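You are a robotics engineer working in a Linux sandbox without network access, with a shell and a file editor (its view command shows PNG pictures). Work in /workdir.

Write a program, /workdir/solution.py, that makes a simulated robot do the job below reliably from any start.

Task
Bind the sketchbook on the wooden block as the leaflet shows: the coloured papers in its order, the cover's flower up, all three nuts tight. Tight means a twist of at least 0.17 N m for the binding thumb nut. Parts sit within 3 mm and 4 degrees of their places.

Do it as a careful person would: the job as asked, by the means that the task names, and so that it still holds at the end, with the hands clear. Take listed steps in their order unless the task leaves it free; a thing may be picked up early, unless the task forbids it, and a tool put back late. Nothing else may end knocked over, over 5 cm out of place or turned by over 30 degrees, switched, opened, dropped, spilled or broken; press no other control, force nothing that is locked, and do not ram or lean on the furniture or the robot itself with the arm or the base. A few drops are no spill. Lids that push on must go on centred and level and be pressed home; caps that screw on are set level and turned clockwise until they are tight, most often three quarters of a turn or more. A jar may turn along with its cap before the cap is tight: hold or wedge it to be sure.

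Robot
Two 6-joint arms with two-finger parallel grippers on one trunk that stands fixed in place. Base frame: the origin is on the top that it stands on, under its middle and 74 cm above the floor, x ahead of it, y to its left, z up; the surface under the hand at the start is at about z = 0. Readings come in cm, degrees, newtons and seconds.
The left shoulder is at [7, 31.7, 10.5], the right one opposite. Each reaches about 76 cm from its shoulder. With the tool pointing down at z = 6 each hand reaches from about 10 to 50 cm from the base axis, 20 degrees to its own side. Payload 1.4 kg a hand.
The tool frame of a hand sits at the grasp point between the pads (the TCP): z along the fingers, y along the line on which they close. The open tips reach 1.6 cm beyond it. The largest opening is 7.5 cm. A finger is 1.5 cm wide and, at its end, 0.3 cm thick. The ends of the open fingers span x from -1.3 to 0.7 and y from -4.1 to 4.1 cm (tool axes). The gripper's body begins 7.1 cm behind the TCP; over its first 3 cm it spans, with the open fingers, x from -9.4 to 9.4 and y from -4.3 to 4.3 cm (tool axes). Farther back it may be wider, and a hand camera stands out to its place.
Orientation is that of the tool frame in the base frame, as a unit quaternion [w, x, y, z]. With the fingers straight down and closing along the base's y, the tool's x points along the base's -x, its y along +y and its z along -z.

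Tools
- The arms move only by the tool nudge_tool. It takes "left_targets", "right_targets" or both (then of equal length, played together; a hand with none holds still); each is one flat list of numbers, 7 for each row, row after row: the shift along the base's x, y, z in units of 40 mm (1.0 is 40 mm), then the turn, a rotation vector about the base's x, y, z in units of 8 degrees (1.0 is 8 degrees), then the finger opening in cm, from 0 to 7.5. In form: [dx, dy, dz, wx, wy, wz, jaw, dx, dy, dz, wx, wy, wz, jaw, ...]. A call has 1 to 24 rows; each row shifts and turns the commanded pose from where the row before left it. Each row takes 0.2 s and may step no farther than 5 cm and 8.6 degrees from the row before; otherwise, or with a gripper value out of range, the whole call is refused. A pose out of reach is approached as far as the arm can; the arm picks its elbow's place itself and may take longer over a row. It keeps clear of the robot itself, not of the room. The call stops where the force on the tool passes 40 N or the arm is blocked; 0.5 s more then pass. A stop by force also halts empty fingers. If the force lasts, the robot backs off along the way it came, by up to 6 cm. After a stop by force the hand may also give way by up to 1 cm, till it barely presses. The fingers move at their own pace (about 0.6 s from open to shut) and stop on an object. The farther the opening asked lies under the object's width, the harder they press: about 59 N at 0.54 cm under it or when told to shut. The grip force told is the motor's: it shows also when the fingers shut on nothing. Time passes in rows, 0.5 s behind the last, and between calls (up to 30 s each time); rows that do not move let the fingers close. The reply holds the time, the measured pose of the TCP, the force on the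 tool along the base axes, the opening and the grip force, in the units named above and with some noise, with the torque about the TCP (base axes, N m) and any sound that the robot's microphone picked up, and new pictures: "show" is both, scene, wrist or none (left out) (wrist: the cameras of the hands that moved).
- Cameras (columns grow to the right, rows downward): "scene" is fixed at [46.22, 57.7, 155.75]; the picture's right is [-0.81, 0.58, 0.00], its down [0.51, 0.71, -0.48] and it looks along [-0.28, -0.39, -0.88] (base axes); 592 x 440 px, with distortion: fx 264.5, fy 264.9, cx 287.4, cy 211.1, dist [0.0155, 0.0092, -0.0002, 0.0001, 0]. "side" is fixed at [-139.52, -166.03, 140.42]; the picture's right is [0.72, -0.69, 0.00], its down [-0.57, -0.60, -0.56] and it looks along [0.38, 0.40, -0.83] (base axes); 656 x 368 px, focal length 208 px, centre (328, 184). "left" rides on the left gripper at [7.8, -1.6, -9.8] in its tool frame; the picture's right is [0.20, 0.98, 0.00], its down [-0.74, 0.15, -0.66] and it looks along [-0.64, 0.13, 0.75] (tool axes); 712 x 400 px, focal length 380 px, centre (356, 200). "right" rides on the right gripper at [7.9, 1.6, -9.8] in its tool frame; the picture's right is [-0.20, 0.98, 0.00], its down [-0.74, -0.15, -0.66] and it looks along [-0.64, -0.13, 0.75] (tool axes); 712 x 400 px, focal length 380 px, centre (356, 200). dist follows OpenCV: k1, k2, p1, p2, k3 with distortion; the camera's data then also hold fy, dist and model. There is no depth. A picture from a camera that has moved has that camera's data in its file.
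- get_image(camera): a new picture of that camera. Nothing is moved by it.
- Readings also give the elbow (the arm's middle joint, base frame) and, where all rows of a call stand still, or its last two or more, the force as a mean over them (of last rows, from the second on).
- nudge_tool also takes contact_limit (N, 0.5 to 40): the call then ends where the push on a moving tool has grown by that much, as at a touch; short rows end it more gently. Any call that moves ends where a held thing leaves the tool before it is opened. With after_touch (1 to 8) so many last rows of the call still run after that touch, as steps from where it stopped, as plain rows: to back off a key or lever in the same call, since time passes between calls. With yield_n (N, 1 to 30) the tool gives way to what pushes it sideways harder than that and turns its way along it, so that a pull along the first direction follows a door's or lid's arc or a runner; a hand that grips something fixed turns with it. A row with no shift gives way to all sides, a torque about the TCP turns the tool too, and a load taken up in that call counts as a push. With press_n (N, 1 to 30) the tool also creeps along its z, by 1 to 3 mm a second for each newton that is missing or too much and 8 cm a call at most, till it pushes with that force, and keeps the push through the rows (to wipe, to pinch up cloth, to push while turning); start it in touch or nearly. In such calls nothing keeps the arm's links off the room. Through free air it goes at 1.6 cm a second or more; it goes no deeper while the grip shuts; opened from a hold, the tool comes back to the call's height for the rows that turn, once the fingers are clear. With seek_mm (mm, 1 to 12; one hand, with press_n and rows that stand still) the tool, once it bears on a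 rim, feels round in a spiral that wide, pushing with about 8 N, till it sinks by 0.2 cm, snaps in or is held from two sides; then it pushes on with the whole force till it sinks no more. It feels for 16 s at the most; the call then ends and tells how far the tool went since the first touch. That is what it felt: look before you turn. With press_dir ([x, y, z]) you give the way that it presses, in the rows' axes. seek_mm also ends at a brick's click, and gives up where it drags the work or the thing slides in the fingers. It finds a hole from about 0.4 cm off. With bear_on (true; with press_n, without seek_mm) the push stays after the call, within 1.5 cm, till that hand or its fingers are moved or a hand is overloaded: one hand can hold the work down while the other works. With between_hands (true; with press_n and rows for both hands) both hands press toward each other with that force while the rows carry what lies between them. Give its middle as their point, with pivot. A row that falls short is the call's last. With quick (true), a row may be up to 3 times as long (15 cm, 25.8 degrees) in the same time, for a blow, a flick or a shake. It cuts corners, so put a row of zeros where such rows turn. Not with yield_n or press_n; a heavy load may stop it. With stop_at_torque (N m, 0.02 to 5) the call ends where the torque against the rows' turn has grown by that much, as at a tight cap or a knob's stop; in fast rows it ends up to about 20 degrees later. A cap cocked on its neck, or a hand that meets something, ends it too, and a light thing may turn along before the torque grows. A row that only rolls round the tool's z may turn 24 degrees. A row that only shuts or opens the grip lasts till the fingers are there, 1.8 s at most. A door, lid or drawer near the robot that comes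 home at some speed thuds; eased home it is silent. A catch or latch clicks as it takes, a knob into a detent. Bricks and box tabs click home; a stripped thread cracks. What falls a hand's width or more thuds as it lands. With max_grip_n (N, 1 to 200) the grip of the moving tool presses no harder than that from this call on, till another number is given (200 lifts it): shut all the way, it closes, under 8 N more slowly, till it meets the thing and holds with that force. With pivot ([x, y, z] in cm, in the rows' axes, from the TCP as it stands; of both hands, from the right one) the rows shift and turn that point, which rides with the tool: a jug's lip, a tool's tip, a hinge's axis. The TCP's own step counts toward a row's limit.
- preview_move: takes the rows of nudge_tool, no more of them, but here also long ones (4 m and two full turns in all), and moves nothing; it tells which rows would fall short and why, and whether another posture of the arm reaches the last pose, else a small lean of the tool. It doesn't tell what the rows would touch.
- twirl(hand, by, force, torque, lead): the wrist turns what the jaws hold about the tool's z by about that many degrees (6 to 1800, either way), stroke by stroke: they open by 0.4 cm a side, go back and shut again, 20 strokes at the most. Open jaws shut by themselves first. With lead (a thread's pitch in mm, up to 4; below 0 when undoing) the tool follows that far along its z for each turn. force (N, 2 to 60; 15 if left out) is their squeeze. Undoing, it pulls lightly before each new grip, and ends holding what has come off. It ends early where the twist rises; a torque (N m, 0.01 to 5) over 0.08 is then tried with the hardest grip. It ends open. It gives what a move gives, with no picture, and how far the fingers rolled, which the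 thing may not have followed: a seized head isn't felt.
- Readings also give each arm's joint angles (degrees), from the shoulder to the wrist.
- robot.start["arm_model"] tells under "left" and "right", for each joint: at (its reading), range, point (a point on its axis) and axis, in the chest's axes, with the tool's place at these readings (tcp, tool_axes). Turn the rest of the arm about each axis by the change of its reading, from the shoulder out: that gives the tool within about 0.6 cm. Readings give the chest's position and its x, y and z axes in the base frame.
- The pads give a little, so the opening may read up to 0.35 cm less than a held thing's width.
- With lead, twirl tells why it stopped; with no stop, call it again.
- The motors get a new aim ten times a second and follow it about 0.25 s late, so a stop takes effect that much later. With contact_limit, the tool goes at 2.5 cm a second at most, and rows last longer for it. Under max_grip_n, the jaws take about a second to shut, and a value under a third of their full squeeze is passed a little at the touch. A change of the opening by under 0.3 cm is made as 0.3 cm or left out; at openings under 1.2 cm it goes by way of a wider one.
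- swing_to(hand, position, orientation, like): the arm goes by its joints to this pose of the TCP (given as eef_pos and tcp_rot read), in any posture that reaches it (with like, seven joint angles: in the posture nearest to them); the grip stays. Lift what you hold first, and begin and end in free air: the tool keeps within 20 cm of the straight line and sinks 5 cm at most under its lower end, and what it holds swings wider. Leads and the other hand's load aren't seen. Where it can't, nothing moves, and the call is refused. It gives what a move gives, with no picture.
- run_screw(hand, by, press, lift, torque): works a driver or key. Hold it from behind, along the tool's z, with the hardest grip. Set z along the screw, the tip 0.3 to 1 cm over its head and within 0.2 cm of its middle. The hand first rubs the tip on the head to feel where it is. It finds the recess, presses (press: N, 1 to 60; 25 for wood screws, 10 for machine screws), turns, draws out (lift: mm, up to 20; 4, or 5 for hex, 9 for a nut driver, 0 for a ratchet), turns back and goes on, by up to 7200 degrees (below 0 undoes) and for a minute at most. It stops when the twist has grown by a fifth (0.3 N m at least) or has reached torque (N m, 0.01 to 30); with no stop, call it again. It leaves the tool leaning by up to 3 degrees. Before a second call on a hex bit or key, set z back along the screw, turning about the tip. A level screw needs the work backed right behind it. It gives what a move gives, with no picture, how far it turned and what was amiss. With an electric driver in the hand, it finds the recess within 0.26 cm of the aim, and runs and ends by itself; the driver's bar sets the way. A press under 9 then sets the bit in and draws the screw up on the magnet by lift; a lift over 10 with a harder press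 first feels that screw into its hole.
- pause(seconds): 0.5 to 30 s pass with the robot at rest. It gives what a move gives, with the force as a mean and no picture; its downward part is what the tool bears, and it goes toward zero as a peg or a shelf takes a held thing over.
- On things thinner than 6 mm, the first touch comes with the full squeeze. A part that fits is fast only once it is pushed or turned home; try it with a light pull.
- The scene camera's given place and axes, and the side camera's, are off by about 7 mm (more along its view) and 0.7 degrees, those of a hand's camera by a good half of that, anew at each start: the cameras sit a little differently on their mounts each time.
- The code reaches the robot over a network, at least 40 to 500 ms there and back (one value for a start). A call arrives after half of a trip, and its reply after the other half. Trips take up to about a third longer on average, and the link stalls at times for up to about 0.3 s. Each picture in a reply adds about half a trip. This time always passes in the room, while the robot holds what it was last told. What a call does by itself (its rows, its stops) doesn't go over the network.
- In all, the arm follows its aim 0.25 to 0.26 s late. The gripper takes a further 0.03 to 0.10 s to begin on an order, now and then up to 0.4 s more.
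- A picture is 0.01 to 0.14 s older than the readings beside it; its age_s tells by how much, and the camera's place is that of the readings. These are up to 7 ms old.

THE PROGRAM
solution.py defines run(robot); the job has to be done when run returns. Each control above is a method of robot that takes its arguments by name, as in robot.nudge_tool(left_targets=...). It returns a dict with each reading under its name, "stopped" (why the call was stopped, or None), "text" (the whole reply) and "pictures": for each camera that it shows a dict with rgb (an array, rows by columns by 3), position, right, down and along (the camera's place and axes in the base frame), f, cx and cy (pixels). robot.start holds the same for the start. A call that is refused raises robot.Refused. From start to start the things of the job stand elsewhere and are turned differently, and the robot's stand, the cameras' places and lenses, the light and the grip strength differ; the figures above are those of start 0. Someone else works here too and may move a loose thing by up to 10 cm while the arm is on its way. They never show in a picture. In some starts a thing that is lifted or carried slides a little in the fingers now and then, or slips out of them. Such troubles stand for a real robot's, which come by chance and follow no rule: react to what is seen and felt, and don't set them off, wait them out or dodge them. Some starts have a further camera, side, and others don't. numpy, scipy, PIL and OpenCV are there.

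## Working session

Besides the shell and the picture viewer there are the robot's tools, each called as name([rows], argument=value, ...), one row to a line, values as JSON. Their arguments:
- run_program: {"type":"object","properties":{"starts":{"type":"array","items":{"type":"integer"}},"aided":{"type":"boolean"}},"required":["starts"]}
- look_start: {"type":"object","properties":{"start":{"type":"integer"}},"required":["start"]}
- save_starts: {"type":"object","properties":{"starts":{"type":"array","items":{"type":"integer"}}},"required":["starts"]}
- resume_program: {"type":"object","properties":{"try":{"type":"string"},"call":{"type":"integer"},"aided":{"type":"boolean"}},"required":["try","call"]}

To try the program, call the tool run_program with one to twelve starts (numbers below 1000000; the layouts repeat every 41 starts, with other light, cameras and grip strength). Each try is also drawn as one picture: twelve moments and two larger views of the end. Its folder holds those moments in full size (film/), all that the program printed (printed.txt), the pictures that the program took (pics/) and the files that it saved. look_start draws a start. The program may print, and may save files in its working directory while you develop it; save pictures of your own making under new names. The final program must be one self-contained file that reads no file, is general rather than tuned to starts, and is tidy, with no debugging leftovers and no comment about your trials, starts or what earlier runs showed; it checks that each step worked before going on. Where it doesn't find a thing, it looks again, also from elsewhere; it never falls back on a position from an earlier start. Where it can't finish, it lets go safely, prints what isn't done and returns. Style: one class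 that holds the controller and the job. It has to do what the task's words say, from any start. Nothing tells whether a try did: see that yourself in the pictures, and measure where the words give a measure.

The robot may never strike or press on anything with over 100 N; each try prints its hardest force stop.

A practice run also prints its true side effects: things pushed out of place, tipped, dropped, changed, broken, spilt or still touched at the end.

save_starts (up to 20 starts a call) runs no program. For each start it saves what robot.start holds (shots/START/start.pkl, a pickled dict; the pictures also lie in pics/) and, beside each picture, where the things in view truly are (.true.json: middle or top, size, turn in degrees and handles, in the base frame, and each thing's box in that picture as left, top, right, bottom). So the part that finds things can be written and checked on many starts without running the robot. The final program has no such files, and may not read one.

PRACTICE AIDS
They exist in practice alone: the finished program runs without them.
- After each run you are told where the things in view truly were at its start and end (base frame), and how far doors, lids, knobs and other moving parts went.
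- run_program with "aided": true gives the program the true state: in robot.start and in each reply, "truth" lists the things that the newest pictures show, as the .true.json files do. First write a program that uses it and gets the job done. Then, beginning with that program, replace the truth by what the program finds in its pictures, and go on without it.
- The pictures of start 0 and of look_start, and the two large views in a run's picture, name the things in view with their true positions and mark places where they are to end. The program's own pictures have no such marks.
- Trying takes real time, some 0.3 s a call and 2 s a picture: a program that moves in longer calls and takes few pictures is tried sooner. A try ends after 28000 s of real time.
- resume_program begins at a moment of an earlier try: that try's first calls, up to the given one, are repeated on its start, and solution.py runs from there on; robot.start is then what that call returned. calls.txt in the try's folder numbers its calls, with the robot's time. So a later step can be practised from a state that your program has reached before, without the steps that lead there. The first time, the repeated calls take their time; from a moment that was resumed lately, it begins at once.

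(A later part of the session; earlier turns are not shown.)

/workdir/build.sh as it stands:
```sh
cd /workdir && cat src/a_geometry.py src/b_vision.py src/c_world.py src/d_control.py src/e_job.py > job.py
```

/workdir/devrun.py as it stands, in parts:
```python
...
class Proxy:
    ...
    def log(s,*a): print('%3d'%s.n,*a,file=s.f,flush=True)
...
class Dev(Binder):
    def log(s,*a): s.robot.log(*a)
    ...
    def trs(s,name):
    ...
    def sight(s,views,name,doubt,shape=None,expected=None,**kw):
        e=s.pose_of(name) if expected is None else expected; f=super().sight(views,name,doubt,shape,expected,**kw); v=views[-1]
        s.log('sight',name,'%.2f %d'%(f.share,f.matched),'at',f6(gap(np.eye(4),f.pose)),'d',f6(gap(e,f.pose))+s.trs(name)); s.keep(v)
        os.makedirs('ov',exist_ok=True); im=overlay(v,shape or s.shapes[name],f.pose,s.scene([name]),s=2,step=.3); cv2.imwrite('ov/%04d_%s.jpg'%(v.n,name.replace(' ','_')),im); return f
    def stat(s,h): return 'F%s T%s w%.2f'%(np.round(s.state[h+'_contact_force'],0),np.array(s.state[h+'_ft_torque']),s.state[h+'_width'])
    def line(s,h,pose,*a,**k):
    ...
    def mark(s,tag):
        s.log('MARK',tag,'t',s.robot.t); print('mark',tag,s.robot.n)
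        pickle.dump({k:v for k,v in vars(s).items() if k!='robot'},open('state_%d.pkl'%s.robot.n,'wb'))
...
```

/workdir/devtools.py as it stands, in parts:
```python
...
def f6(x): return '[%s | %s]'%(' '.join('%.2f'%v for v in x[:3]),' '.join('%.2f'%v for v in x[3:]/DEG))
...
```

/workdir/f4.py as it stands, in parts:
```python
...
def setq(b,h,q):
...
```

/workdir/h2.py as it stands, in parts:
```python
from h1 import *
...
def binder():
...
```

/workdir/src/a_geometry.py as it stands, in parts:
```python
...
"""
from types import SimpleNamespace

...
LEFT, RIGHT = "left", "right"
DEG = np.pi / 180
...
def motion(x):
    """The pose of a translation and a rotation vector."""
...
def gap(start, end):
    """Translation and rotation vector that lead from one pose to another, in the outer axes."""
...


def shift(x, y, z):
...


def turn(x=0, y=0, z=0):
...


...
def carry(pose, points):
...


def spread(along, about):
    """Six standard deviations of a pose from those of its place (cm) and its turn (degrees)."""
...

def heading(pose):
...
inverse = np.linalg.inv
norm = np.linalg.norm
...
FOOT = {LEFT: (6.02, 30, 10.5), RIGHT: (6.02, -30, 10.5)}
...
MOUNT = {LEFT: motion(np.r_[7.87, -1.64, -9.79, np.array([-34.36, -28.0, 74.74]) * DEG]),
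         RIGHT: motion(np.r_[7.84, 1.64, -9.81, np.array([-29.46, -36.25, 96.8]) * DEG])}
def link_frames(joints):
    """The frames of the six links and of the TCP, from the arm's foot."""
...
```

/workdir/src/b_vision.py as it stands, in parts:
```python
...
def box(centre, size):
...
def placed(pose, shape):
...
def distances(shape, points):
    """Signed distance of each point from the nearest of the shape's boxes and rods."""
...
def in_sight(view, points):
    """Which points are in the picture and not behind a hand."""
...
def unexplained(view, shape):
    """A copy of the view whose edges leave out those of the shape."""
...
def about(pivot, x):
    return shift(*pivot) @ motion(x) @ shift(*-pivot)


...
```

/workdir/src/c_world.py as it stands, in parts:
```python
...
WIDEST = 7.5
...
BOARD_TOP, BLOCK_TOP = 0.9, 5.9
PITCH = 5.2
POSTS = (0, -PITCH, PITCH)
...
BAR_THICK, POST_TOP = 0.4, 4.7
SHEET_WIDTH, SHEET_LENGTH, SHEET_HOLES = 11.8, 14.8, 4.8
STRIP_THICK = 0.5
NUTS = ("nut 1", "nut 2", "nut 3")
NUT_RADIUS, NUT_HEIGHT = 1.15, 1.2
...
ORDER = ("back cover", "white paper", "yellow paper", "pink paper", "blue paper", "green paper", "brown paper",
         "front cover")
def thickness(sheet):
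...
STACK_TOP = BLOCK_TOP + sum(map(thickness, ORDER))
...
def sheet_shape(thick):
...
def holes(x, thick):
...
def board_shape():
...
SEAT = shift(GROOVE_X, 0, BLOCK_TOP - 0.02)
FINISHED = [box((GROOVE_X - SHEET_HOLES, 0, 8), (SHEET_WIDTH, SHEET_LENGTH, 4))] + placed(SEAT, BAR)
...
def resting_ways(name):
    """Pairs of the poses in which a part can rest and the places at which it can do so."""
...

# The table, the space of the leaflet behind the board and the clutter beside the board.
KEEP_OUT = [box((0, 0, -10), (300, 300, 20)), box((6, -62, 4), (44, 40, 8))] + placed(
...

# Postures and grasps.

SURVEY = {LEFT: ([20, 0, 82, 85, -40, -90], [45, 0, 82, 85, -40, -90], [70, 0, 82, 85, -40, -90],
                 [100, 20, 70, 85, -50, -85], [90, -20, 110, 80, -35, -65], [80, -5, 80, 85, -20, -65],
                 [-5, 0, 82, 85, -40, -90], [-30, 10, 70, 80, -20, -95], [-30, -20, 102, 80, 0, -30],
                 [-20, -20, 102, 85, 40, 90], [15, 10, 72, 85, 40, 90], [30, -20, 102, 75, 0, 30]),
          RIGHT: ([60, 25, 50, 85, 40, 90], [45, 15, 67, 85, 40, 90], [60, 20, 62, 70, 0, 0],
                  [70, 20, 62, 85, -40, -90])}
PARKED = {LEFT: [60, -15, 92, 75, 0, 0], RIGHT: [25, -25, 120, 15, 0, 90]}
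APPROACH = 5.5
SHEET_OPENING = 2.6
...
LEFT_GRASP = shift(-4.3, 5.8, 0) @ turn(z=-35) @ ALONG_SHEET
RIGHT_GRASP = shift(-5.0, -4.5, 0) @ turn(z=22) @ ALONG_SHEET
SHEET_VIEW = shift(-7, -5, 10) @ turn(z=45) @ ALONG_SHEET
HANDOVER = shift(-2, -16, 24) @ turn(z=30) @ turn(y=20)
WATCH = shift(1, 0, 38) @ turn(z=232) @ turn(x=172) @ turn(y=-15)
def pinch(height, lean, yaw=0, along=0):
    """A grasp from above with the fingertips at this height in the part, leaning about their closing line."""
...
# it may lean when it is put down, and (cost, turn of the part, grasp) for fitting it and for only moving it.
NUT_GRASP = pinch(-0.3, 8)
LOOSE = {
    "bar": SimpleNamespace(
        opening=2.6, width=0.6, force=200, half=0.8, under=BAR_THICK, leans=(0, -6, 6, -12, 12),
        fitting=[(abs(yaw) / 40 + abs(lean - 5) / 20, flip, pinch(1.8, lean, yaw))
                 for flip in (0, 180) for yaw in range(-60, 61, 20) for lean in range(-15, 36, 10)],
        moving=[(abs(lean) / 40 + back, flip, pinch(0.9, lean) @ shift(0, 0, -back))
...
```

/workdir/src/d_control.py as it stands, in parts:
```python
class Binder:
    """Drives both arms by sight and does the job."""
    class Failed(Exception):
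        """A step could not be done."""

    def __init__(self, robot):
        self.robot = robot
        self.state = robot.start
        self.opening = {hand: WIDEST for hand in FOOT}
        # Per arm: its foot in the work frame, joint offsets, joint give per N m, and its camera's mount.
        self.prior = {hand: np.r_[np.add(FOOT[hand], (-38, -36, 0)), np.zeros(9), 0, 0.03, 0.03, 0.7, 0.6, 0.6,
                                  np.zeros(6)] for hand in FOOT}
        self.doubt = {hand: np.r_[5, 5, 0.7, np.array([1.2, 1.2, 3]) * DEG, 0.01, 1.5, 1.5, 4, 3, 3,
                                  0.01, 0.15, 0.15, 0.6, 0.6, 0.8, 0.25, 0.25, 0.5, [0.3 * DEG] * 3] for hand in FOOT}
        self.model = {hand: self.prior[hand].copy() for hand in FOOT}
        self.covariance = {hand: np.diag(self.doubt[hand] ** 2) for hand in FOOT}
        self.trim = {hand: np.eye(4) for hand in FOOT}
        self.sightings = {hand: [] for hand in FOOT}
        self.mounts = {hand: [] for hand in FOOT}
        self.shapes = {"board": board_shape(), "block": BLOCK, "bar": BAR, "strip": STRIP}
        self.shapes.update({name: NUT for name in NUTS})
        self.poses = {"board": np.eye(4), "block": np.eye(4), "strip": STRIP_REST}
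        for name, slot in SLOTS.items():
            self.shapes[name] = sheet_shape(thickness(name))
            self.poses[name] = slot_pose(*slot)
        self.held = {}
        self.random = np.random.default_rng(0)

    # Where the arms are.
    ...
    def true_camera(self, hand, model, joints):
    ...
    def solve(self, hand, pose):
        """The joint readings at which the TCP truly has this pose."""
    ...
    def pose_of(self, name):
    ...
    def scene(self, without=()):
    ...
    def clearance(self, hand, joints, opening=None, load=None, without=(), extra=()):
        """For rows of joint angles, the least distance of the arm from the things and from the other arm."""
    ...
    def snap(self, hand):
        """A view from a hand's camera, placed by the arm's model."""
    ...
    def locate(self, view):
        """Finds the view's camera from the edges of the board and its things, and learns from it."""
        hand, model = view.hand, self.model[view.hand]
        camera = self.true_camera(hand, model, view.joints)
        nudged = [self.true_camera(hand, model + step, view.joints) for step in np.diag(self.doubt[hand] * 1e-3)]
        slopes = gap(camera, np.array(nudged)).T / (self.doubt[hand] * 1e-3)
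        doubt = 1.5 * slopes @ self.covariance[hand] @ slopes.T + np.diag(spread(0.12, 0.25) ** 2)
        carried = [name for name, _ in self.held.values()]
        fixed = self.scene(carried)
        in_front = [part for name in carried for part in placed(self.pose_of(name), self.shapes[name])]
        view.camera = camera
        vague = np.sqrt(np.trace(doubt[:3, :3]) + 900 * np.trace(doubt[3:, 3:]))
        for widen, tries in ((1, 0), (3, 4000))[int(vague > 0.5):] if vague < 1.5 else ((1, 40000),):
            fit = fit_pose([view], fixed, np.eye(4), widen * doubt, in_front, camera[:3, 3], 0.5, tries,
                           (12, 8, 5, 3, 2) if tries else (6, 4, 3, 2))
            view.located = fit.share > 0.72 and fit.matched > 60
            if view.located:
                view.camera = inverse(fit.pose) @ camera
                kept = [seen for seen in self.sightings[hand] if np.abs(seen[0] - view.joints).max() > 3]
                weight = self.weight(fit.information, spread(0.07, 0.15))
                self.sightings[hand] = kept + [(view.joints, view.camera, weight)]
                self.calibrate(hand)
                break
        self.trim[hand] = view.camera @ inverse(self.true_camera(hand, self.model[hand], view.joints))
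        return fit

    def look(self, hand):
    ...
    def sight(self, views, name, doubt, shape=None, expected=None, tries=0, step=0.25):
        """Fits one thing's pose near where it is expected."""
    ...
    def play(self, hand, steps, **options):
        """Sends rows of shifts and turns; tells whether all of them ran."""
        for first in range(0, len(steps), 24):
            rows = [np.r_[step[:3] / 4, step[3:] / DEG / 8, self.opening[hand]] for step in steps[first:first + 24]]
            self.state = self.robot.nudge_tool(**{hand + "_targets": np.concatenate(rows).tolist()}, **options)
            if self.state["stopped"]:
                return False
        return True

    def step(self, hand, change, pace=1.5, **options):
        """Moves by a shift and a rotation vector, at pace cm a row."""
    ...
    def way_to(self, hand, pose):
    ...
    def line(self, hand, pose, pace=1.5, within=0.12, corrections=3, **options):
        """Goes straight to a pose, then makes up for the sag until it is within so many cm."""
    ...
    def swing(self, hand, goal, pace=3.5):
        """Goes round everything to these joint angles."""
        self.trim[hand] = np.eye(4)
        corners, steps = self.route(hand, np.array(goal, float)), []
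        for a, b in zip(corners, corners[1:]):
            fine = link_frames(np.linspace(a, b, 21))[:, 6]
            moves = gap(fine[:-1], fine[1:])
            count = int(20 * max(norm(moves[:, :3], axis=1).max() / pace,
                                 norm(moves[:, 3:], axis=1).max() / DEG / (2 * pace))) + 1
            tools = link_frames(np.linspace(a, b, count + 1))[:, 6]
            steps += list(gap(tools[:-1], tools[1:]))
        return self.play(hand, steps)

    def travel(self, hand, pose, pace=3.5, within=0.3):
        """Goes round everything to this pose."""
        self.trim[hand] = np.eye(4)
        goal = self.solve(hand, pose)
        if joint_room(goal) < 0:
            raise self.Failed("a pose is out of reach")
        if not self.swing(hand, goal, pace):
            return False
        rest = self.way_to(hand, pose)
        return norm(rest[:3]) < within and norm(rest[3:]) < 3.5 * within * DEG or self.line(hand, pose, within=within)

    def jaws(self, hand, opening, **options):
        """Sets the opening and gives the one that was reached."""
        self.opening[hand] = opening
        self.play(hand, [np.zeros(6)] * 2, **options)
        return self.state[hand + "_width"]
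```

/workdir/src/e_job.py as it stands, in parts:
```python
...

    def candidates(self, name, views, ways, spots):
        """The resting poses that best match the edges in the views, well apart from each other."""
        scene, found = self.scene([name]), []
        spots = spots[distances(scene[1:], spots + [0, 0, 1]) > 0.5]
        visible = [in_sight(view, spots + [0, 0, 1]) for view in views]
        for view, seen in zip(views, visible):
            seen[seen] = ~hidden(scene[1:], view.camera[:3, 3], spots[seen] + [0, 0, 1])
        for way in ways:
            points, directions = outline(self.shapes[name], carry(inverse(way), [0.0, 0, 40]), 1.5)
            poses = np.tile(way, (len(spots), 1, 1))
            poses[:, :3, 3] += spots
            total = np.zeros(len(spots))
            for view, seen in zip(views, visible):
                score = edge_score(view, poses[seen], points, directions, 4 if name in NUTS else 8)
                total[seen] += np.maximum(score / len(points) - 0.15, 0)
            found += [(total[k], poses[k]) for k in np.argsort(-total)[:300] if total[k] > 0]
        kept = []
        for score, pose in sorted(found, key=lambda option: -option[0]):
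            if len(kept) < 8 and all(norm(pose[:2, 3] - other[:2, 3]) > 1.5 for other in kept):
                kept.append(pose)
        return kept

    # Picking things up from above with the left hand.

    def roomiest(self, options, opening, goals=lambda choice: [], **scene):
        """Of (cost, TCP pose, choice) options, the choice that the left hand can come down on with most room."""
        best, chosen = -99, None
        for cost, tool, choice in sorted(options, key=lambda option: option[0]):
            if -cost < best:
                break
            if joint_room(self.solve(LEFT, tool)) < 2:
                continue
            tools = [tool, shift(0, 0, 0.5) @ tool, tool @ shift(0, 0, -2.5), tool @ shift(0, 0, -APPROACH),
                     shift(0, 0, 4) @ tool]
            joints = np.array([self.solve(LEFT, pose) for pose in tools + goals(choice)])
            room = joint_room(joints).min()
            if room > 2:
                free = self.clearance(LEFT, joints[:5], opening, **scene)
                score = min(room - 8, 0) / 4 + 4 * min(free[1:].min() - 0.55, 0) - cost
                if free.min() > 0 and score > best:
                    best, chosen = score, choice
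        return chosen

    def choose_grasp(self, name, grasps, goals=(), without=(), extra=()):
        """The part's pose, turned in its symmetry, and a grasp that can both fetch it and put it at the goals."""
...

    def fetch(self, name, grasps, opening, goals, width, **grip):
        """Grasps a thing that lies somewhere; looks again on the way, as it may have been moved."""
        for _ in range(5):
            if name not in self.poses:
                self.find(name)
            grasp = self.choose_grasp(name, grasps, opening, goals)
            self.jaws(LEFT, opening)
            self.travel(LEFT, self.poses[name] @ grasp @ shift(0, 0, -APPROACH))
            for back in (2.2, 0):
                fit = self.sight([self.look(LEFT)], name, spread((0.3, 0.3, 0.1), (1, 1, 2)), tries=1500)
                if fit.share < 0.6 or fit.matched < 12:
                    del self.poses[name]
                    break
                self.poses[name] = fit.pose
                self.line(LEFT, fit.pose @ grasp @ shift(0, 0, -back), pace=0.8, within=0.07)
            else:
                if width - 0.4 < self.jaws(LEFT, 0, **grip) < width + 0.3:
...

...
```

View /workdir/m.png

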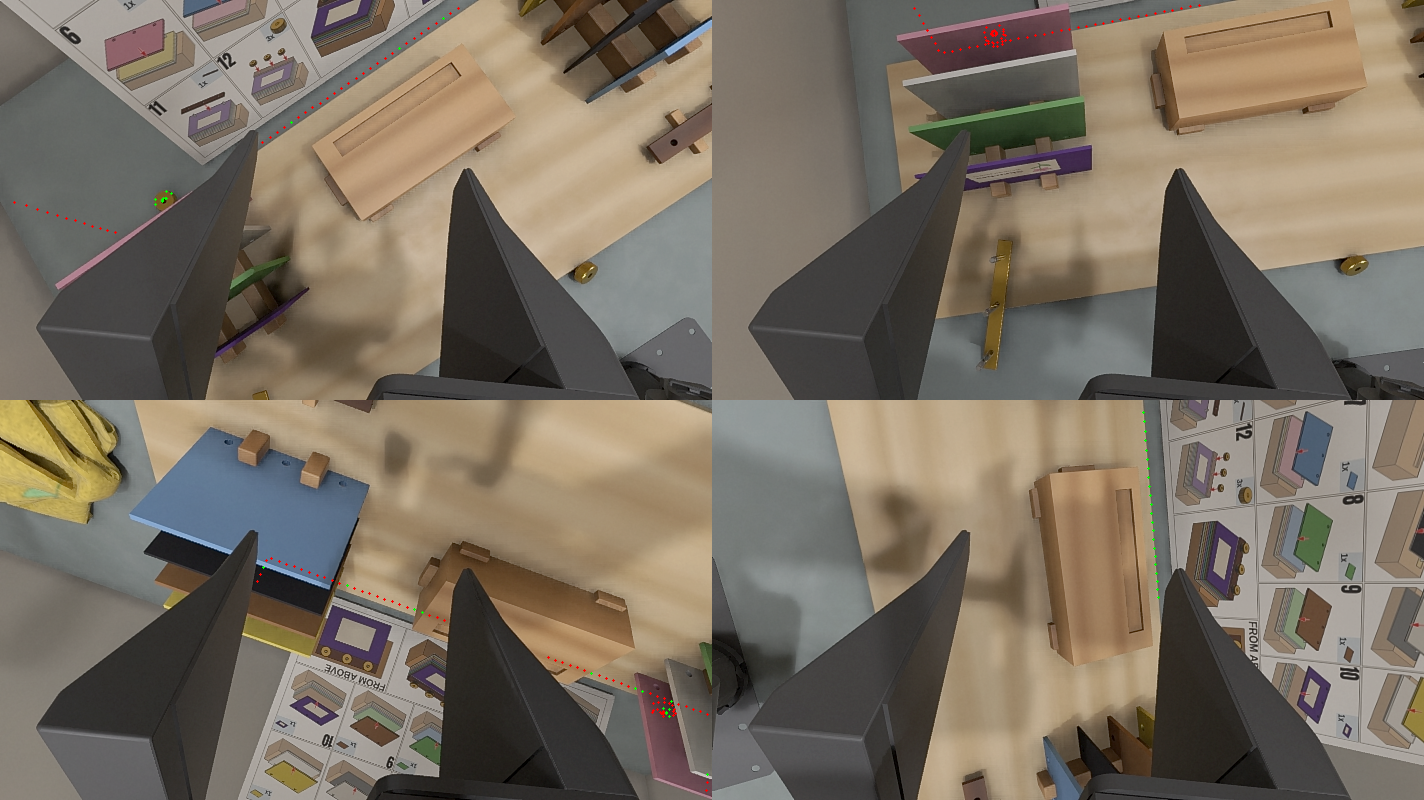

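```bash
cd /workdir && python - <<'E'
c=open('src/c_world.py').read()
a=c.index('# The table, the space'); z=c.index('# Postures and grasps.')
c=c[:a]+'''# The table, the space behind and beside the board, and the leaflet's stand.
KEEP_OUT = [box((0, 0, -10), (300, 300, 20)), box((6, -62, 4), (44, 40, 8)), box((30, 0, 10), (20, 120, 20))] + placed(
    shift(10.5, 0, 0) @ turn(y=19), [box((5, 0, 14), (10, 46, 30))])


'''+c[z:]
c=c.replace('''        opening=2.6, width=0.6, force=200,''','''        opening=2.6, width=0.6, force=200,''')
c=c.replace('''NUT_GRASP = pinch(-0.3, 8)
''','''NUT_GRASP = pinch(-0.3, 8)
NUT_TURN = 75
NUT_TORQUE = 0.25
SPARE_PLACES = [(x, y) for x in (-17, -14) for y in range(-9, 25, 3)]
''')
open('src/c_world.py','w').write(c)

d=open('src/d_control.py').read()
d=d.replace('''        """A step could not be done."""
''','''        """A step could not be done."""

    class Lost(Failed):
        """A part has left the hand."""
''')
d=d.replace('''        self.held = {}
''','''        self.held = {}
        self.last_seen = {}
''')
d=d.replace('''            if self.state["stopped"]:
                return False
        return True
''','''            if hand in self.held and self.state[hand + "_width"] < self.held_width[hand] / 2:
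                raise self.lose(hand)
            if self.state["stopped"]:
                if not {"contact_limit", "stop_at_torque"} & set(options):
                    raise self.Failed("the %s arm was stopped: %s" % (hand, self.state["stopped"]))
                return False
        return True
''')
d=d.replace('''        self.last_seen = {}
''','''        self.held_width = {}
        self.last_seen = {}
''')
d=d.replace('''        if not self.swing(hand, goal, pace):
            return False
        rest = self.way_to(hand, pose)
        return norm(rest[:3]) < within and norm(rest[3:]) < 3.5 * within * DEG or self.line(hand, pose, within=within)
''','''        self.swing(hand, goal, pace)
        rest = self.way_to(hand, pose)
        if norm(rest[:3]) > within or norm(rest[3:]) > 3.5 * within * DEG:
            self.line(hand, pose, within=within)
''')
d=d.replace('''            fine = link_frames(np.linspace(a, b, 21))[:, 6]''','''            fine = link_frames(np.linspace(a, b, 21))[:, 6]''').replace('''        return self.play(hand, steps)

    def travel''','''        self.play(hand, steps)

    def through(self, hand, poses, pace=1.5, **options):
        """Goes through these poses in one go, starting from the first, where the hand is taken to be."""
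        readings = link_frames(np.array([self.solve(hand, pose) for pose in poses]))[:, 6]
        steps = []
        for change in gap(readings[:-1], readings[1:]):
            count = int(max(norm(change[:3]) / pace, norm(change[3:]) / DEG / 8.3)) + 1
            steps += [change / count] * count
        return self.play(hand, steps, **options)

    def back_off(self, hand, by, pace=1.5):
        self.step(hand, np.r_[-by * self.tool(hand)[:3, 2], 0, 0, 0], pace)

    def lift(self, hand, by, pace=0.8, **options):
        return self.step(hand, np.array([0, 0, by, 0, 0, 0.0]), pace, **options)

    def travel''')
d=d.replace('''        readings = link_frames(np.array([self.solve(hand, pose) for pose in poses]))[:, 6]
        steps = []''','''        joints = np.array([self.solve(hand, pose) for pose in poses])
        if np.isnan(joints).any():
            raise self.Failed("a pose is out of reach")
        readings, steps = link_frames(joints)[:, 6], []''')
d=d.replace('''view.located = fit.share > 0.72 and fit.matched > 60''','''view.located = fit.share > (0.6 if vague < 1.5 else 0.72) and fit.matched > 60''')
open('src/d_control.py','w').write(d)

e=open('src/e_job.py').read()
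cand=e[e.index('    def candidates'):e.index('    # Picking things up from above')]
room=e[e.index('    def roomiest'):e.index('    def fetch')]
e='''
    # What the hands hold.

    def hold_at(self, hand, goal):
        """The TCP's pose that puts what the hand holds at the goal."""
        return goal @ inverse(self.held[hand][1])

    def note_held(self, hand, pose):
        self.held[hand] = (self.held[hand][0], inverse(self.tool(hand)) @ pose)

    def take(self, hand, name):
        self.held[hand] = (name, inverse(self.tool(hand)) @ self.pose_of(name))
        self.held_width[hand] = self.state[hand + "_width"]
        self.poses.pop(name, None)

    def let_go(self, hand, opening, lands=None):
        name = self.held[hand][0]
        self.poses[name] = self.pose_of(name) if lands is None else lands
        del self.held[hand]
        self.jaws(hand, opening)

    def lose(self, hand):
        name = self.held[hand][0]
        self.last_seen[name] = self.pose_of(name)
        del self.held[hand]
        return self.Lost("the %s slipped out of the %s hand" % (name, hand))

    def forget(self, name):
        self.last_seen[name] = self.poses.pop(name)

    # Getting to know the table.

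    def survey(self):
        """Finds the board and the loose parts, and calibrates both arms on the board."""
        self.lift(LEFT, 4, pace=1.5)
        views = []
        for posture in SURVEY[LEFT]:
            self.swing(LEFT, posture)
            views.append(self.look(LEFT))
        if len(self.sightings[LEFT]) < 4:
            raise self.Failed("the board was not found")
        self.detect(["bar"], views)
        self.detect(NUTS, views)
        self.swing(LEFT, PARKED[LEFT])
        base = motion(self.model[LEFT][:6])
        self.prior[RIGHT][:2] = carry(base, np.subtract(FOOT[RIGHT], FOOT[LEFT]))[:2]
        self.prior[RIGHT][5] = self.model[LEFT][5]
        self.doubt[RIGHT][:2] = 2.5
        self.model[RIGHT] = self.prior[RIGHT].copy()
        self.covariance[RIGHT] = np.diag(self.doubt[RIGHT] ** 2)
        self.step(RIGHT, np.array([-2.0, 0, 3.0, 0, 0, 0]))
        for posture in SURVEY[RIGHT]:
            self.swing(RIGHT, posture)
            self.look(RIGHT)
        if len(self.sightings[RIGHT]) < 3:
            raise self.Failed("the right camera did not find the board")
        self.travel(RIGHT, shift(-6, 0, 19) @ turn(y=15) @ RIGHT_GRASP)
        self.look(RIGHT)
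        self.swing(RIGHT, PARKED[RIGHT])

'''+cand+'''    def detect(self, names, views):
        """Searches the views for parts of one kind and notes where they are."""
        name, views, fits = names[0], [view for view in views if view.located], []
        if name in NUTS:
            doubt, search, share, points = spread(0.2, (8, 8, 0.01)), {}, 0.85, 30
        else:
            doubt, search, share, points = spread(0.5, (5, 5, 3)), {"tries": 1000, "step": 0.5}, 0.75, 60
        fresh = [unexplained(view, self.scene()) for view in views]
        for ways, spots in resting_ways(name):
            for pose in self.candidates(name, fresh, ways, spots):
                near = [view for view in views if in_sight(view, pose[None, :3, 3])[0]]
                fit = near and self.sight(near, name, doubt, expected=pose, **search)
                if fit and fit.share > share and fit.matched > points * min(len(views), 3):
                    fits.append(fit)
            if fits and name not in NUTS:
                break
        for fit in sorted(fits, key=lambda fit: -fit.share):
            missing = [name for name in names if name not in self.poses]
            known = [self.poses[name][:3, 3] for name in NUTS if name in self.poses]
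            if missing and (name not in NUTS or all(norm(fit.pose[:3, 3] - other) > 1.5 for other in known)):
                self.poses[missing[0]] = fit.pose

    def find(self, name):
        """Looks round for a part, beginning where it was last."""
        def remoteness(posture):
            camera = self.true_camera(LEFT, self.model[LEFT], np.array(posture, float))
            local = carry(inverse(camera), self.last_seen.get(name, np.eye(4))[:3, 3] * [1, 1, 0])
            return norm(local[:2] * [1, 1.8]) / max(local[2], 1)

        views = []
        self.jaws(LEFT, WIDEST)
        for posture in sorted(SURVEY[LEFT], key=remoteness):
            if self.clearance(LEFT, np.array([posture], float))[0] > 1:
                self.swing(LEFT, posture)
                views.append(self.look(LEFT))
                if len(views) in (2, 4, 7):
                    self.detect([name], views)
                if name in self.poses:
                    return
        self.detect([name], views)
        if name not in self.poses:
            raise self.Failed("the %s was not found" % name)

    # Picking things up from above with the left hand.

'''+room+'''    def grasp(self, name, grasp):
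        """Takes a part where it lies; looks twice on the way, as it may have been moved."""
        part = LOOSE[name]
        doubt = spread((0.3, 0.3, 0.1), (1, 1, 0.01 if name in NUTS else 2))
        self.jaws(LEFT, part.opening)
        self.travel(LEFT, self.poses[name] @ grasp @ shift(0, 0, -APPROACH))
        for back in (2.2, 0):
            fit = self.sight([self.look(LEFT)], name, doubt, tries=1500, step=0.2)
            if fit.share < 0.6 or fit.matched < 12:
                self.forget(name)
                break
            self.poses[name] = fit.pose
            self.line(LEFT, fit.pose @ grasp @ shift(0, 0, -back), pace=0.8, within=0.07 + back / 20)
        else:
            if part.width - 0.45 < self.jaws(LEFT, 0, max_grip_n=part.force) < part.width + 0.3:
                self.take(LEFT, name)
                self.lift(LEFT, 4)
                return True
            self.forget(name)
            self.jaws(LEFT, part.opening)
        self.back_off(LEFT, 3)
        return False

    def fetch(self, name, goals=()):
        """Takes a part so that it can be put at the goals; one that lies awkwardly is first moved."""
        for _ in range(6):
            if LEFT in self.held:
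                return
            if name not in self.poses:
                self.find(name)
            choice = self.choose_grasp(name, LOOSE[name].fitting, goals)
            if choice and choice[0][2, 2] > 0.96:
                self.poses[name] = choice[0]
                self.grasp(name, choice[1])
            else:
                self.set_aside(name)
        if LEFT not in self.held:
            raise self.Failed("the %s could not be picked up" % name)

    def set_aside(self, name):
        """Moves a part to a free place on the board, where it stands upright."""
        choice = self.choose_grasp(name, LOOSE[name].moving)
        if choice is None:
            self.forget(name)
            raise self.Failed("there is no way to grasp the " + name)
        self.poses[name] = choice[0]
        if self.grasp(name, choice[1]):
            self.put_down()

    def put_down(self):
        name, in_hand = self.held[LEFT]
        part, things, options = LOOSE[name], self.scene([name, "board"]) + board_shape()[1:], []
        room = distances(things, np.array([(x, y, 2) for x, y in SPARE_PLACES]))
        for k in np.argsort(-room)[:4]:
            for lean in part.leans:
                height = part.under * np.cos(lean * DEG) + part.half * abs(np.sin(lean * DEG)) + BOARD_TOP + 0.1
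                for yaw in range(-180, 180, 20):
                    level = shift(*SPARE_PLACES[k], 0) @ turn(z=yaw)
                    goal = shift(0, 0, height) @ level @ turn(y=lean)
                    tool = goal @ inverse(in_hand)
                    cost = abs(lean) / 10 + 5 * (1 + tool[2, 2]) + max(10 - room[k], 0) / 2
                    options.append((cost, tool, (goal, shift(0, 0, BOARD_TOP + part.under) @ level)))
        choice = self.roomiest(options, part.opening, without=[name])
        if choice is None:
            raise self.Failed("there is no free place for the " + name)
        self.travel(LEFT, self.hold_at(LEFT, shift(0, 0, 3) @ choice[0]), pace=2.5)
        self.note_held(LEFT, self.watch_held(spread(0.2, (4, 4, 0.01 if name in NUTS else 3))))
        self.line(LEFT, self.hold_at(LEFT, shift(0, 0, 0.5) @ choice[0]), pace=0.6)
        self.lift(LEFT, -0.55, pace=0.2)
        self.let_go(LEFT, part.opening, choice[1])
        self.back_off(LEFT, 4)
        fit = self.sight([self.look(LEFT)], name, spread((0.6, 0.6, 0.05), (1, 1, 0.01 if name in NUTS else 4)), tries=3000)
        self.poses[name] = fit.pose
        if fit.share < 0.6:
            self.forget(name)

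    def align(self, hand, goal, watch, within, lever=PITCH, rounds=7):
        """Brings what the hand holds to the goal; watch gives the pose at which it is seen."""
        for attempt in range(rounds + 1):
            pose = watch()
            self.note_held(hand, pose)
            rest = gap(pose, goal)
            off = np.abs(rest[:2]).max() + lever * abs(rest[5])
            if off < within and abs(rest[2]) < 0.15 or attempt == rounds:
                return off
            way = self.way_to(hand, self.hold_at(hand, goal))
            self.step(hand, way * (1 if norm(rest[:3]) > 0.3 else 0.7), pace=0.6)

    def watch_held(self, doubt):
        """Where the left camera sees the part in the left hand; it may have slid in the fingers."""
        name, view = self.held[LEFT][0], self.look(LEFT)
        fit = self.sight([view], name, doubt, tries=1500, step=0.2)
        if fit.share < 0.7:
            wider = self.sight([view], name, np.maximum(doubt, spread(0.5, (8, 8, 0 if name in NUTS else 8))),
                               tries=8000, step=0.2)
            fit = wider if wider.share > fit.share + 0.08 else fit
        if fit.share < 0.45:
            raise self.Failed("the %s is not seen in the hand" % name)
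        return fit.pose

    def watch_posts(self):
        """Looks down on the block and notes where the posts are."""
        self.travel(LEFT, WATCH @ inverse(MOUNT[LEFT]))
        self.jaws(LEFT, WIDEST)
        view = self.look(LEFT)
        self.poses["bar"] = self.sight([view], "bar", spread((0.08, 0.08, 0.02), (0.1, 1.5, 0.3))).pose
        return view

    # The post bar.

    def seat_bar(self):
        self.fetch("bar", [SEAT, shift(0, 0, 3) @ SEAT])
        self.travel(LEFT, self.hold_at(LEFT, shift(0, 0, 3) @ SEAT), pace=2.5)
        self.align(LEFT, shift(0, 0, 1.5) @ SEAT, lambda: self.watch_held(spread(0.3, 2)), 0.15)
        self.align(LEFT, shift(0, 0, 0.65) @ SEAT, lambda: self.watch_held(spread(0.1, 0.5)), 0.06)
        self.lift(LEFT, -0.9, pace=0.15)
        self.let_go(LEFT, LOOSE["bar"].opening, SEAT)
        self.back_off(LEFT, 4)
        fit = self.sight([self.look(LEFT)], "bar", spread(0.2, 2), tries=1500)
        self.poses["bar"] = fit.pose
        rest = gap(SEAT, fit.pose)
        if fit.share < 0.55:
            self.forget("bar")
        if fit.share < 0.55 or norm(rest[:2]) > 0.3 or rest[2] > 0.2 or norm(rest[3:]) > 3 * DEG:
            raise self.Failed("the bar does not sit in its groove")

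    def clear_nuts(self):
        """Moves the nuts that the finished stack would put out of reach."""
        for name in NUTS:
            if (name in self.poses and self.choose_grasp(name, LOOSE[name].moving)
                    and not self.choose_grasp(name, LOOSE[name].fitting, without=ORDER, extra=FINISHED)):
                self.set_aside(name)
                if name not in self.poses:
                    self.find(name)
                    raise self.Failed("the %s was not where it had been" % name)

    # The covers and papers.

    def draw_sheet(self, name):
        """The left hand lifts a sheet out of the rack by its inner top corner."""
        self.jaws(LEFT, SHEET_OPENING)
        self.travel(LEFT, self.poses[name] @ LEFT_GRASP @ shift(0, 0, -APPROACH))
        fit = self.sight([self.look(LEFT)], name, spread((0.02, 0.05, 0.15), (0.3, 1.5, 0.1)))
        if fit.share < 0.5:
            raise self.Failed("the %s is not in its rack" % name)
        self.poses[name] = fit.pose
        self.line(LEFT, fit.pose @ LEFT_GRASP, pace=1)
        if self.jaws(LEFT, 0, max_grip_n=200) < thickness(name) / 3:
            self.jaws(LEFT, SHEET_OPENING)
            self.back_off(LEFT, APPROACH)
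            raise self.Failed("the left hand missed the " + name)
        self.take(LEFT, name)
        foot = carry(fit.pose, [SHEET_WIDTH / 2, 0, 0])
        way = [shift(0, 0, up) @ about(foot, [0, 0, 0, 0, -lean * DEG, 0]) @ fit.pose
               for up, lean in ((0, 0), (1.9, 1), (3.8, 2), (6, 11), (10, 18), (15.5, 30))]
        self.through(LEFT, [self.hold_at(LEFT, pose) for pose in way], pace=1.2)

    def pass_sheet(self, name):
        """The right hand takes the sheet over by the edge that will overhang the block."""
        self.travel(LEFT, self.hold_at(LEFT, HANDOVER), pace=2.5)
        self.jaws(RIGHT, SHEET_OPENING)
        self.travel(RIGHT, self.pose_of(name) @ SHEET_VIEW, within=1)
        fit = self.sight([self.look(RIGHT)], name, spread(0.6, 3), tries=3000)
        if fit.share < 0.5:
            raise self.Failed("the %s is not seen in the left hand" % name)
        self.note_held(LEFT, fit.pose)
        self.travel(RIGHT, fit.pose @ RIGHT_GRASP @ shift(0, 0, -5))
        self.line(RIGHT, fit.pose @ RIGHT_GRASP, pace=1, within=0.2)
        if self.jaws(RIGHT, 0) < thickness(name) / 3:
            self.jaws(RIGHT, SHEET_OPENING)
            self.back_off(RIGHT, 5)
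            raise self.Failed("the right hand missed the " + name)
        self.take(RIGHT, name)
        del self.held[LEFT]
        self.jaws(LEFT, SHEET_OPENING)
        self.back_off(LEFT, 4.5)

    def watch_sheet(self, name, doubt):
        view, shape = self.snap(LEFT), self.shapes[name] + holes(SHEET_HOLES, thickness(name))
        fit = self.sight([view], name, doubt, shape, tries=3000)
        if fit.share < 0.65:
            wider = self.sight([view], name, spread(1, 6), shape, tries=12000)
            fit = wider if wider.share > fit.share + 0.08 else fit
        if fit.share < 0.45:
            raise self.Failed("the %s is not seen over the block" % name)
        return fit.pose

    def thread_sheet(self, name, stack):
        """The right hand slips the sheet over the posts while the left camera watches from above."""
        self.watch_posts()
        bar, thick = self.poses["bar"], thickness(name)
        tips = carry(bar, [0, 0, POST_TOP])[2]
        drop = np.clip(tips - 1 - thick - stack, 0.2, 1.2)
        tilt = np.arcsin((1.55 - drop) / (SHEET_WIDTH / 2 + SHEET_HOLES)) / DEG

        def over(height):
            on_post = carry(bar, [0, 0, min(height, tips) - bar[2, 3]])
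            return (shift(on_post[0], on_post[1], height + thick / 2) @ turn(z=heading(bar)) @ turn(y=tilt)
                    @ shift(-SHEET_HOLES, 0, 0))

        self.travel(RIGHT, self.hold_at(RIGHT, over(tips + 3)), pace=2.5)
        self.align(RIGHT, over(tips + 1.2), lambda: self.watch_sheet(name, spread(0.6, 3)), 0.3)
        self.align(RIGHT, over(tips + 0.35), lambda: self.watch_sheet(name, spread(0.15, 0.7)), 0.07)
        for height in np.linspace(tips - 0.8, stack + drop, int((tips - 0.8 - stack - drop) / 1.2) + 2):
            self.line(RIGHT, self.hold_at(RIGHT, over(height)), pace=0.3, corrections=0)
            self.note_held(RIGHT, self.watch_sheet(name, spread(0.15, 0.7)))
        if carry(self.pose_of(name), [SHEET_HOLES, 0, -thick / 2])[2] > tips - 0.25:
            self.line(RIGHT, self.hold_at(RIGHT, over(tips + 3)), pace=0.6, corrections=0)
            raise self.Failed("the %s did not go over the posts" % name)
        lies = shift(bar[0, 3], bar[1, 3], stack + thick / 2) @ turn(z=heading(bar)) @ shift(-SHEET_HOLES, 0, 0)
        self.let_go(RIGHT, thick + 0.7, lies)
        self.back_off(RIGHT, 5.5, pace=0.6)
        self.poses[name] = self.watch_sheet(name, spread((0.1, 0.1, 0.2), (0.5, 1.5, 0.5)))
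        self.swing(RIGHT, PARKED[RIGHT])

    def lay_sheet(self, name):
        stack = BLOCK_TOP + sum(thickness(below) for below in ORDER[:ORDER.index(name)])
        if not self.held:
            if name not in self.poses:
                raise self.Failed("the %s has fallen" % name)
            self.draw_sheet(name)
        if LEFT in self.held:
            self.pass_sheet(name)
        self.thread_sheet(name, stack)
        pose, top = self.poses.pop(name), stack + thickness(name)
        self.poses["stack"] = shift(pose[0, 3], pose[1, 3], (BLOCK_TOP + top) / 2) @ turn(z=heading(pose))
        self.shapes["stack"] = sheet_shape(top - BLOCK_TOP)

    # The spine strip.

    def lay_strip(self):
        bar = self.poses["bar"]
        tips = carry(bar, [0, 0, POST_TOP])
        lies = shift(tips[0], tips[1], STACK_TOP + STRIP_THICK / 2) @ turn(z=heading(bar))
        self.fetch("strip", [lies, shift(0, 0, 3.5) @ lies])
        self.travel(LEFT, self.hold_at(LEFT, shift(0, 0, 3.5) @ lies), pace=2.5)
        clear = tips[2] - STACK_TOP
        self.align(LEFT, shift(0, 0, clear + 1) @ lies, lambda: self.watch_held(spread(0.3, 2)), 0.2)
        self.align(LEFT, shift(0, 0, clear + 0.3) @ lies, lambda: self.watch_held(spread(0.1, 0.5)), 0.07)
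        self.line(LEFT, self.hold_at(LEFT, shift(0, 0, 0.15) @ lies), pace=0.2, corrections=0)
        self.note_held(LEFT, self.watch_held(spread(0.1, 0.5)))
        if self.pose_of("strip")[2, 3] > lies[2, 3] + clear - 0.3:
            self.lift(LEFT, 3)
            raise self.Failed("the strip did not go over the posts")
        self.let_go(LEFT, 3.2, lies)
        self.back_off(LEFT, 4)
        fit = self.sight([self.watch_posts()], "strip", spread(0.1, 0.5))
        if fit.share < 0.6:
            self.forget("strip")
            raise self.Failed("the strip does not lie on the cover")
        self.poses["strip"] = fit.pose

    # The nuts.

    def start_nut(self, name, post):
        """Sets a nut on a post's tip and gives it a first turn."""
        tip = carry(self.poses["bar"], [0, post, POST_TOP])
        on_tip = shift(*tip) @ shift(0, 0, NUT_HEIGHT / 2)
        self.fetch(name, [on_tip @ turn(z=yaw) for yaw in (NUT_TURN, 0)])
        on_tip = on_tip @ turn(z=NUT_TURN)
        self.travel(LEFT, self.hold_at(LEFT, shift(0, 0, 2) @ on_tip), pace=2.5)
        self.align(LEFT, shift(0, 0, 1) @ on_tip, lambda: self.watch_held(spread(0.15, (2, 2, 0.01))), 0.2, 0)
        self.align(LEFT, shift(0, 0, 0.4) @ on_tip, lambda: self.watch_held(spread(0.08, (0.7, 0.7, 0.01))), 0.06, 0)
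        self.lift(LEFT, -0.8, pace=0.1)
        tool = self.tool(LEFT)
        self.through(LEFT, [about(tip, [0, 0, 0, 0, 0, -yaw * DEG]) @ tool for yaw in np.linspace(0, NUT_TURN, 11)],
                     press_n=2, press_dir=[0, 0, -1])
        self.let_go(LEFT, 3.4, shift(0, 0, -0.35) @ on_tip)
        fit = self.sight([self.look(LEFT)], name, spread(0.15, (3, 3, 0.01)), step=0.12)
        self.poses[name] = fit.pose
        rest = gap(on_tip, fit.pose)
        if fit.share < 0.55 or norm(rest[:2]) > 0.3 or rest[2] > -0.05 or norm(rest[3:5]) > 8 * DEG:
            self.back_off(LEFT, 4)
            if fit.share < 0.55:
                self.forget(name)
            raise self.Failed("the %s did not take to its post" % name)

    def turn_nut(self, name, start, end, **options):
        """Swings the hand about the nut's axis from one heading to another."""
        axis = shift(*self.poses[name][:2, 3], STACK_TOP + STRIP_THICK + NUT_HEIGHT / 2 + 0.05)
        yaws = np.linspace(start, end, int(abs(end - start) / 8) + 2)
        return self.through(LEFT, [axis @ turn(z=yaw) @ NUT_GRASP for yaw in yaws], **options)

    def hand_yaw(self):
        return heading(self.tool(LEFT) @ inverse(NUT_GRASP))

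    def regrip(self, name, force):
        self.jaws(LEFT, 3.4)
        self.turn_nut(name, self.hand_yaw(), NUT_TURN)
        axis = shift(*self.poses[name][:2, 3], STACK_TOP + STRIP_THICK + NUT_HEIGHT / 2 + 0.05)
        self.line(LEFT, axis @ turn(z=NUT_TURN) @ NUT_GRASP, within=0.1, corrections=1)
        if self.jaws(LEFT, 0, max_grip_n=force) < 1.9:
            raise self.Failed("the fingers missed the " + name)

    def tighten(self, name):
        for _ in range(16):
            self.regrip(name, LOOSE[name].force)
            if not self.turn_nut(name, NUT_TURN, -NUT_TURN, stop_at_torque=0.12):
                break
        self.jaws(LEFT, 3.4)
        self.back_off(LEFT, 4)

    def fit_nut(self, name, post):
        self.start_nut(name, post)
        self.tighten(name)

    # The whole job.

    def steps(self):
        return ([("survey", self.survey), ("post bar", self.seat_bar), ("clearing the nuts", self.clear_nuts)]
                + [(name, partial(self.lay_sheet, name)) for name in ORDER] + [("spine strip", self.lay_strip)]
                + [(name, partial(self.fit_nut, name, post)) for name, post in zip(NUTS, POSTS)])

    def attempt(self, step):
        for tries_left in (3, 2, 1, 0):
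            try:
                return step()
            except self.Failed as trouble:
                print("trouble:", trouble)
                if not tries_left:
                    raise

    def work(self):
        steps = self.steps()
        try:
            while steps:
                self.attempt(steps[0][1])
                del steps[0]
            self.travel(LEFT, WATCH @ inverse(MOUNT[LEFT]))
        except (self.Failed, self.robot.Refused) as trouble:
            print("Stopped, as %s. Not done: %s." % (trouble, ", ".join(title for title, _ in steps)))


def run(robot):
    Binder(robot).work()
'''
open('src/e_job.py','w').write(e)
a=open('src/a_geometry.py').read().replace('from types import','from functools import partial\nfrom types import'); open('src/a_geometry.py','w').write(a)
b=open('src/b_vision.py').read().replace("    return shift(*pivot) @ motion(x) @ shift(*-pivot)","    return shift(*pivot) @ motion(x) @ shift(*-pivot)"); open('src/b_vision.py','w').write(b)

r=open('devrun.py').read()
r=r.replace('''        e=s.pose_of(name) if expected is None else expected; f=super().sight(views,name,doubt,shape,expected,**kw); v=views[-1]
''','''        if getattr(s,'quiet',0): return super().sight(views,name,doubt,shape,expected,**kw)
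        e=s.pose_of(name) if expected is None else expected; f=super().sight(views,name,doubt,shape,expected,**kw); v=views[-1]
''')
r=r.replace('''    def stat(s,h)''','''    def detect(s,names,views):
        s.quiet=1; t=time.process_time(); super().detect(names,views); s.quiet=0
        s.log('detect',len(views),'%.0fs'%(time.process_time()-t),[(n,f6(gap(np.eye(4),s.poses[n])) if n in s.poses else None) for n in names],s.trs(names[0]))
    def attempt(s,step):
        def logged():
            try: return step()
            except s.Failed as e: s.log('TROUBLE',e); raise
        super().attempt(logged); s.mark(getattr(step,'args',[getattr(step,'__name__','')])[0])
    def through(s,h,P,*a,**k):
        r=super().through(h,P,*a,**k); s.log(' through',h,len(P),'err',f6(gap(P[-1],s.tool(h))),s.stat(h),'g',s.state[h+'_gripper_force']); return r
    def stat(s,h)''')
r=r.replace("; print('mark',tag,s.robot.n)","")
open('devrun.py','w').write(r)
E
sh build.sh; cat > solution.py <<'E'
import sys; sys.path.insert(0,'/workdir')
from devrun import *
class A(Dev):
    def tq(s):
        s.state=s.robot.pause(seconds=.6); return s.state['left_ft_torque'][2]
    def tighten(s,name):
        for k in range(16):
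            s.regrip(name,25)
            if not s.turn_nut(name,NUT_TURN,-NUT_TURN,stop_at_torque=.12): break
        s.log('TIGHT',name,'stroke',k,'yaw %.0f'%s.hand_yaw(),'T',s.tq(),s.trs(name))
        i=NUTS.index(name)
        if i:
            s.regrip(name,(25,25,200)[i]); y=NUT_TURN; out=[]
            for j in range(14):
                s.turn_nut(name,y,y-4); y-=4; t=s.state['left_ft_torque'][2]; out.append((round(s.hand_yaw(),1),t))
                if t>.45: break
            s.log('RAMP',name,[(float(a),b) for a,b in out])
        s.jaws(LEFT,3.4); s.sight([s.look(LEFT)],name,spread(0.15,(3,3,0.01)),step=.12)
        s.back_off(LEFT,4)
def run(robot):
    s=A(Proxy(robot))
    try: s.work()
    except Exception: traceback.print_exc(limit=-3,file=sys.stdout)
    print('t',s.robot.t,'cpu',time.process_time())
E
cat > h6.py <<'E'
from h2 import *
from f4 import setq
import traceback
for st in (21,33,14):
    vs=views(st); b=binder(); b.model[LEFT]=vs[-1].model
    b.detect(['bar'],vs); b.detect(NUTS,vs); print(st,[(n,f6(gap(np.eye(4),b.poses[n]))) for n in ('bar',)+NUTS if n in b.poses])
    b.model[RIGHT][:2]=b.model[LEFT][:2]+[0,-60]; setq(b,RIGHT,PARKED[RIGHT])
    for n in ('bar',)+NUTS:
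        if n not in b.poses: continue
        t=time.time(); c=b.choose_grasp(n,LOOSE[n].moving); print(n,c is not None,time.time()-t)
        if c:
            b.held[LEFT]=(n,inverse(c[1])); p=b.poses.pop(n)
            def tr(h,pose,**k): print('  put',f6(gap(np.eye(4),pose@b.held[LEFT][1])),'tool z',pose[:3,2]); raise b.Failed()
            b.travel=tr
            try: b.put_down()
            except b.Failed as e: print('  ',e,time.time()-t)
            del b.held[LEFT]; b.poses[n]=p
E
python h6.py
```

```text
21 [('bar', '[-23.94 20.16 0.78 | 127.35 12.67 -115.34]'), ('nut 1', '[-25.70 -0.54 0.53 | 2.52 -0.46 -0.00]'), ('nut 2', '[-12.64 -2.11 1.52 | 0.76 2.31 0.00]'), ('nut 3', '[-13.50 8.60 1.47 | 1.11 0.34 -0.00]')]
bar True 0.15407824516296387
  put [-17.00 18.00 4.40 | -0.00 -0.00 -180.00] tool z [ 0.71  0.   -0.71]
    0.19615530967712402
nut 1 True 0.017817020416259766
  put [-17.00 24.00 4.60 | 0.00 0.00 -60.00] tool z [ 0. -0. -1.]
    0.083221435546875
nut 2 True 0.016510009765625
  put [-17.00 -9.00 4.60 | -0.00 -0.00 -140.00] tool z [-0. -0. -1.]
    0.08330941200256348
nut 3 True 0.018720626831054688
  put [-14.00 9.00 4.60 | 0.00 0.00 -60.00] tool z [ 0. -0. -1.]
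    0.08707690238952637
33 [('bar', '[-20.33 30.72 1.40 | 0.05 -0.14 74.52]'), ('nut 1', '[-20.92 -31.15 1.41 | -0.43 -4.24 0.03]'), ('nut 2', '[-21.76 -7.29 1.02 | 67.88 12.29 -161.93]')]
bar True 0.009624242782592773
  put [-17.00 9.00 4.40 | 0.00 0.00 -60.00] tool z [ 0. -0. -1.]
    0.19761180877685547
nut 1 True 0.01623249053955078
  put [-17.00 9.00 4.60 | 0.00 0.00 -60.00] tool z [ 0. -0. -1.]
    0.21075177192687988
nut 2 True 0.1383056640625
  put [-17.00 0.00 4.60 | 0.00 0.00 -60.00] tool z [ 0.09 -0.15 -0.98]
    0.32080507278442383
14 [('bar', '[-17.41 24.91 1.39 | 0.19 -0.26 10.96]'), ('nut 1', '[-13.71 8.01 1.52 | 2.04 -1.48 -0.00]'), ('nut 2', '[-22.15 -4.56 0.87 | 41.81 28.06 -168.22]'), ('nut 3', '[-22.25 10.79 0.71 | -1.85 -3.48 -0.00]')]
bar True 0.030944347381591797
  put [-17.00 21.00 4.40 | -0.00 -0.00 -40.00] tool z [ 0.07 -0.06 -1.  ]
    0.09058475494384766
nut 1 True 0.017009973526000977
  put [-14.00 3.00 4.60 | 0.00 0.00 -60.00] tool z [ 0. -0. -1.]
    0.08790946006774902
nut 2 True 0.27442336082458496
  put [-17.00 -6.00 4.60 | -0.00 -0.00 -140.00] tool z [-0. -0. -1.]
    0.4506652355194092
nut 3 True 0.0499875545501709
  put [-14.00 -9.00 4.60 | -0.00 -0.00 -140.00] tool z [-0. -0. -1.]
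    0.11382865905761719
```

```bash
cd /workdir && grep -h "jaws [a-z]* 0 " runs/011_start2/dev.log runs/010_start10/dev.log | awk '{print $3,$(NF-2),$NF}' | tr '\n' ';'; grep -h "line right" runs/011_start2/dev.log | awk '{print $(NF-2)}' | tr '\n' ' '
```

```text
left w0.42 57.7;right w0.44 57.9;left w0.42 58.0;right w0.42 57.9;left w0.42 58.2;right w0.42 57.9;left w0.42 57.6;right w0.42 57.8;left w0.42 58.0;right w0.42 58.5;left w0.42 57.4;right w0.42 57.5;left w0.20 58.1;right w0.20 58.4;left w2.07 58.1;w2.60 w2.60 w0.42 w0.42 w0.42 w0.42 w0.42 w2.62 w2.62 w0.42 w0.42 w0.42 w0.42 w2.62 w2.62 w0.42 w0.42 w0.42 w0.42 w2.62 w0.42 w0.42 w0.42 w2.62 w2.62 w0.42 w0.42 w2.62 w0.42 w0.42 w0.42 w2.62 w0.20 w0.20 w0.20 
```

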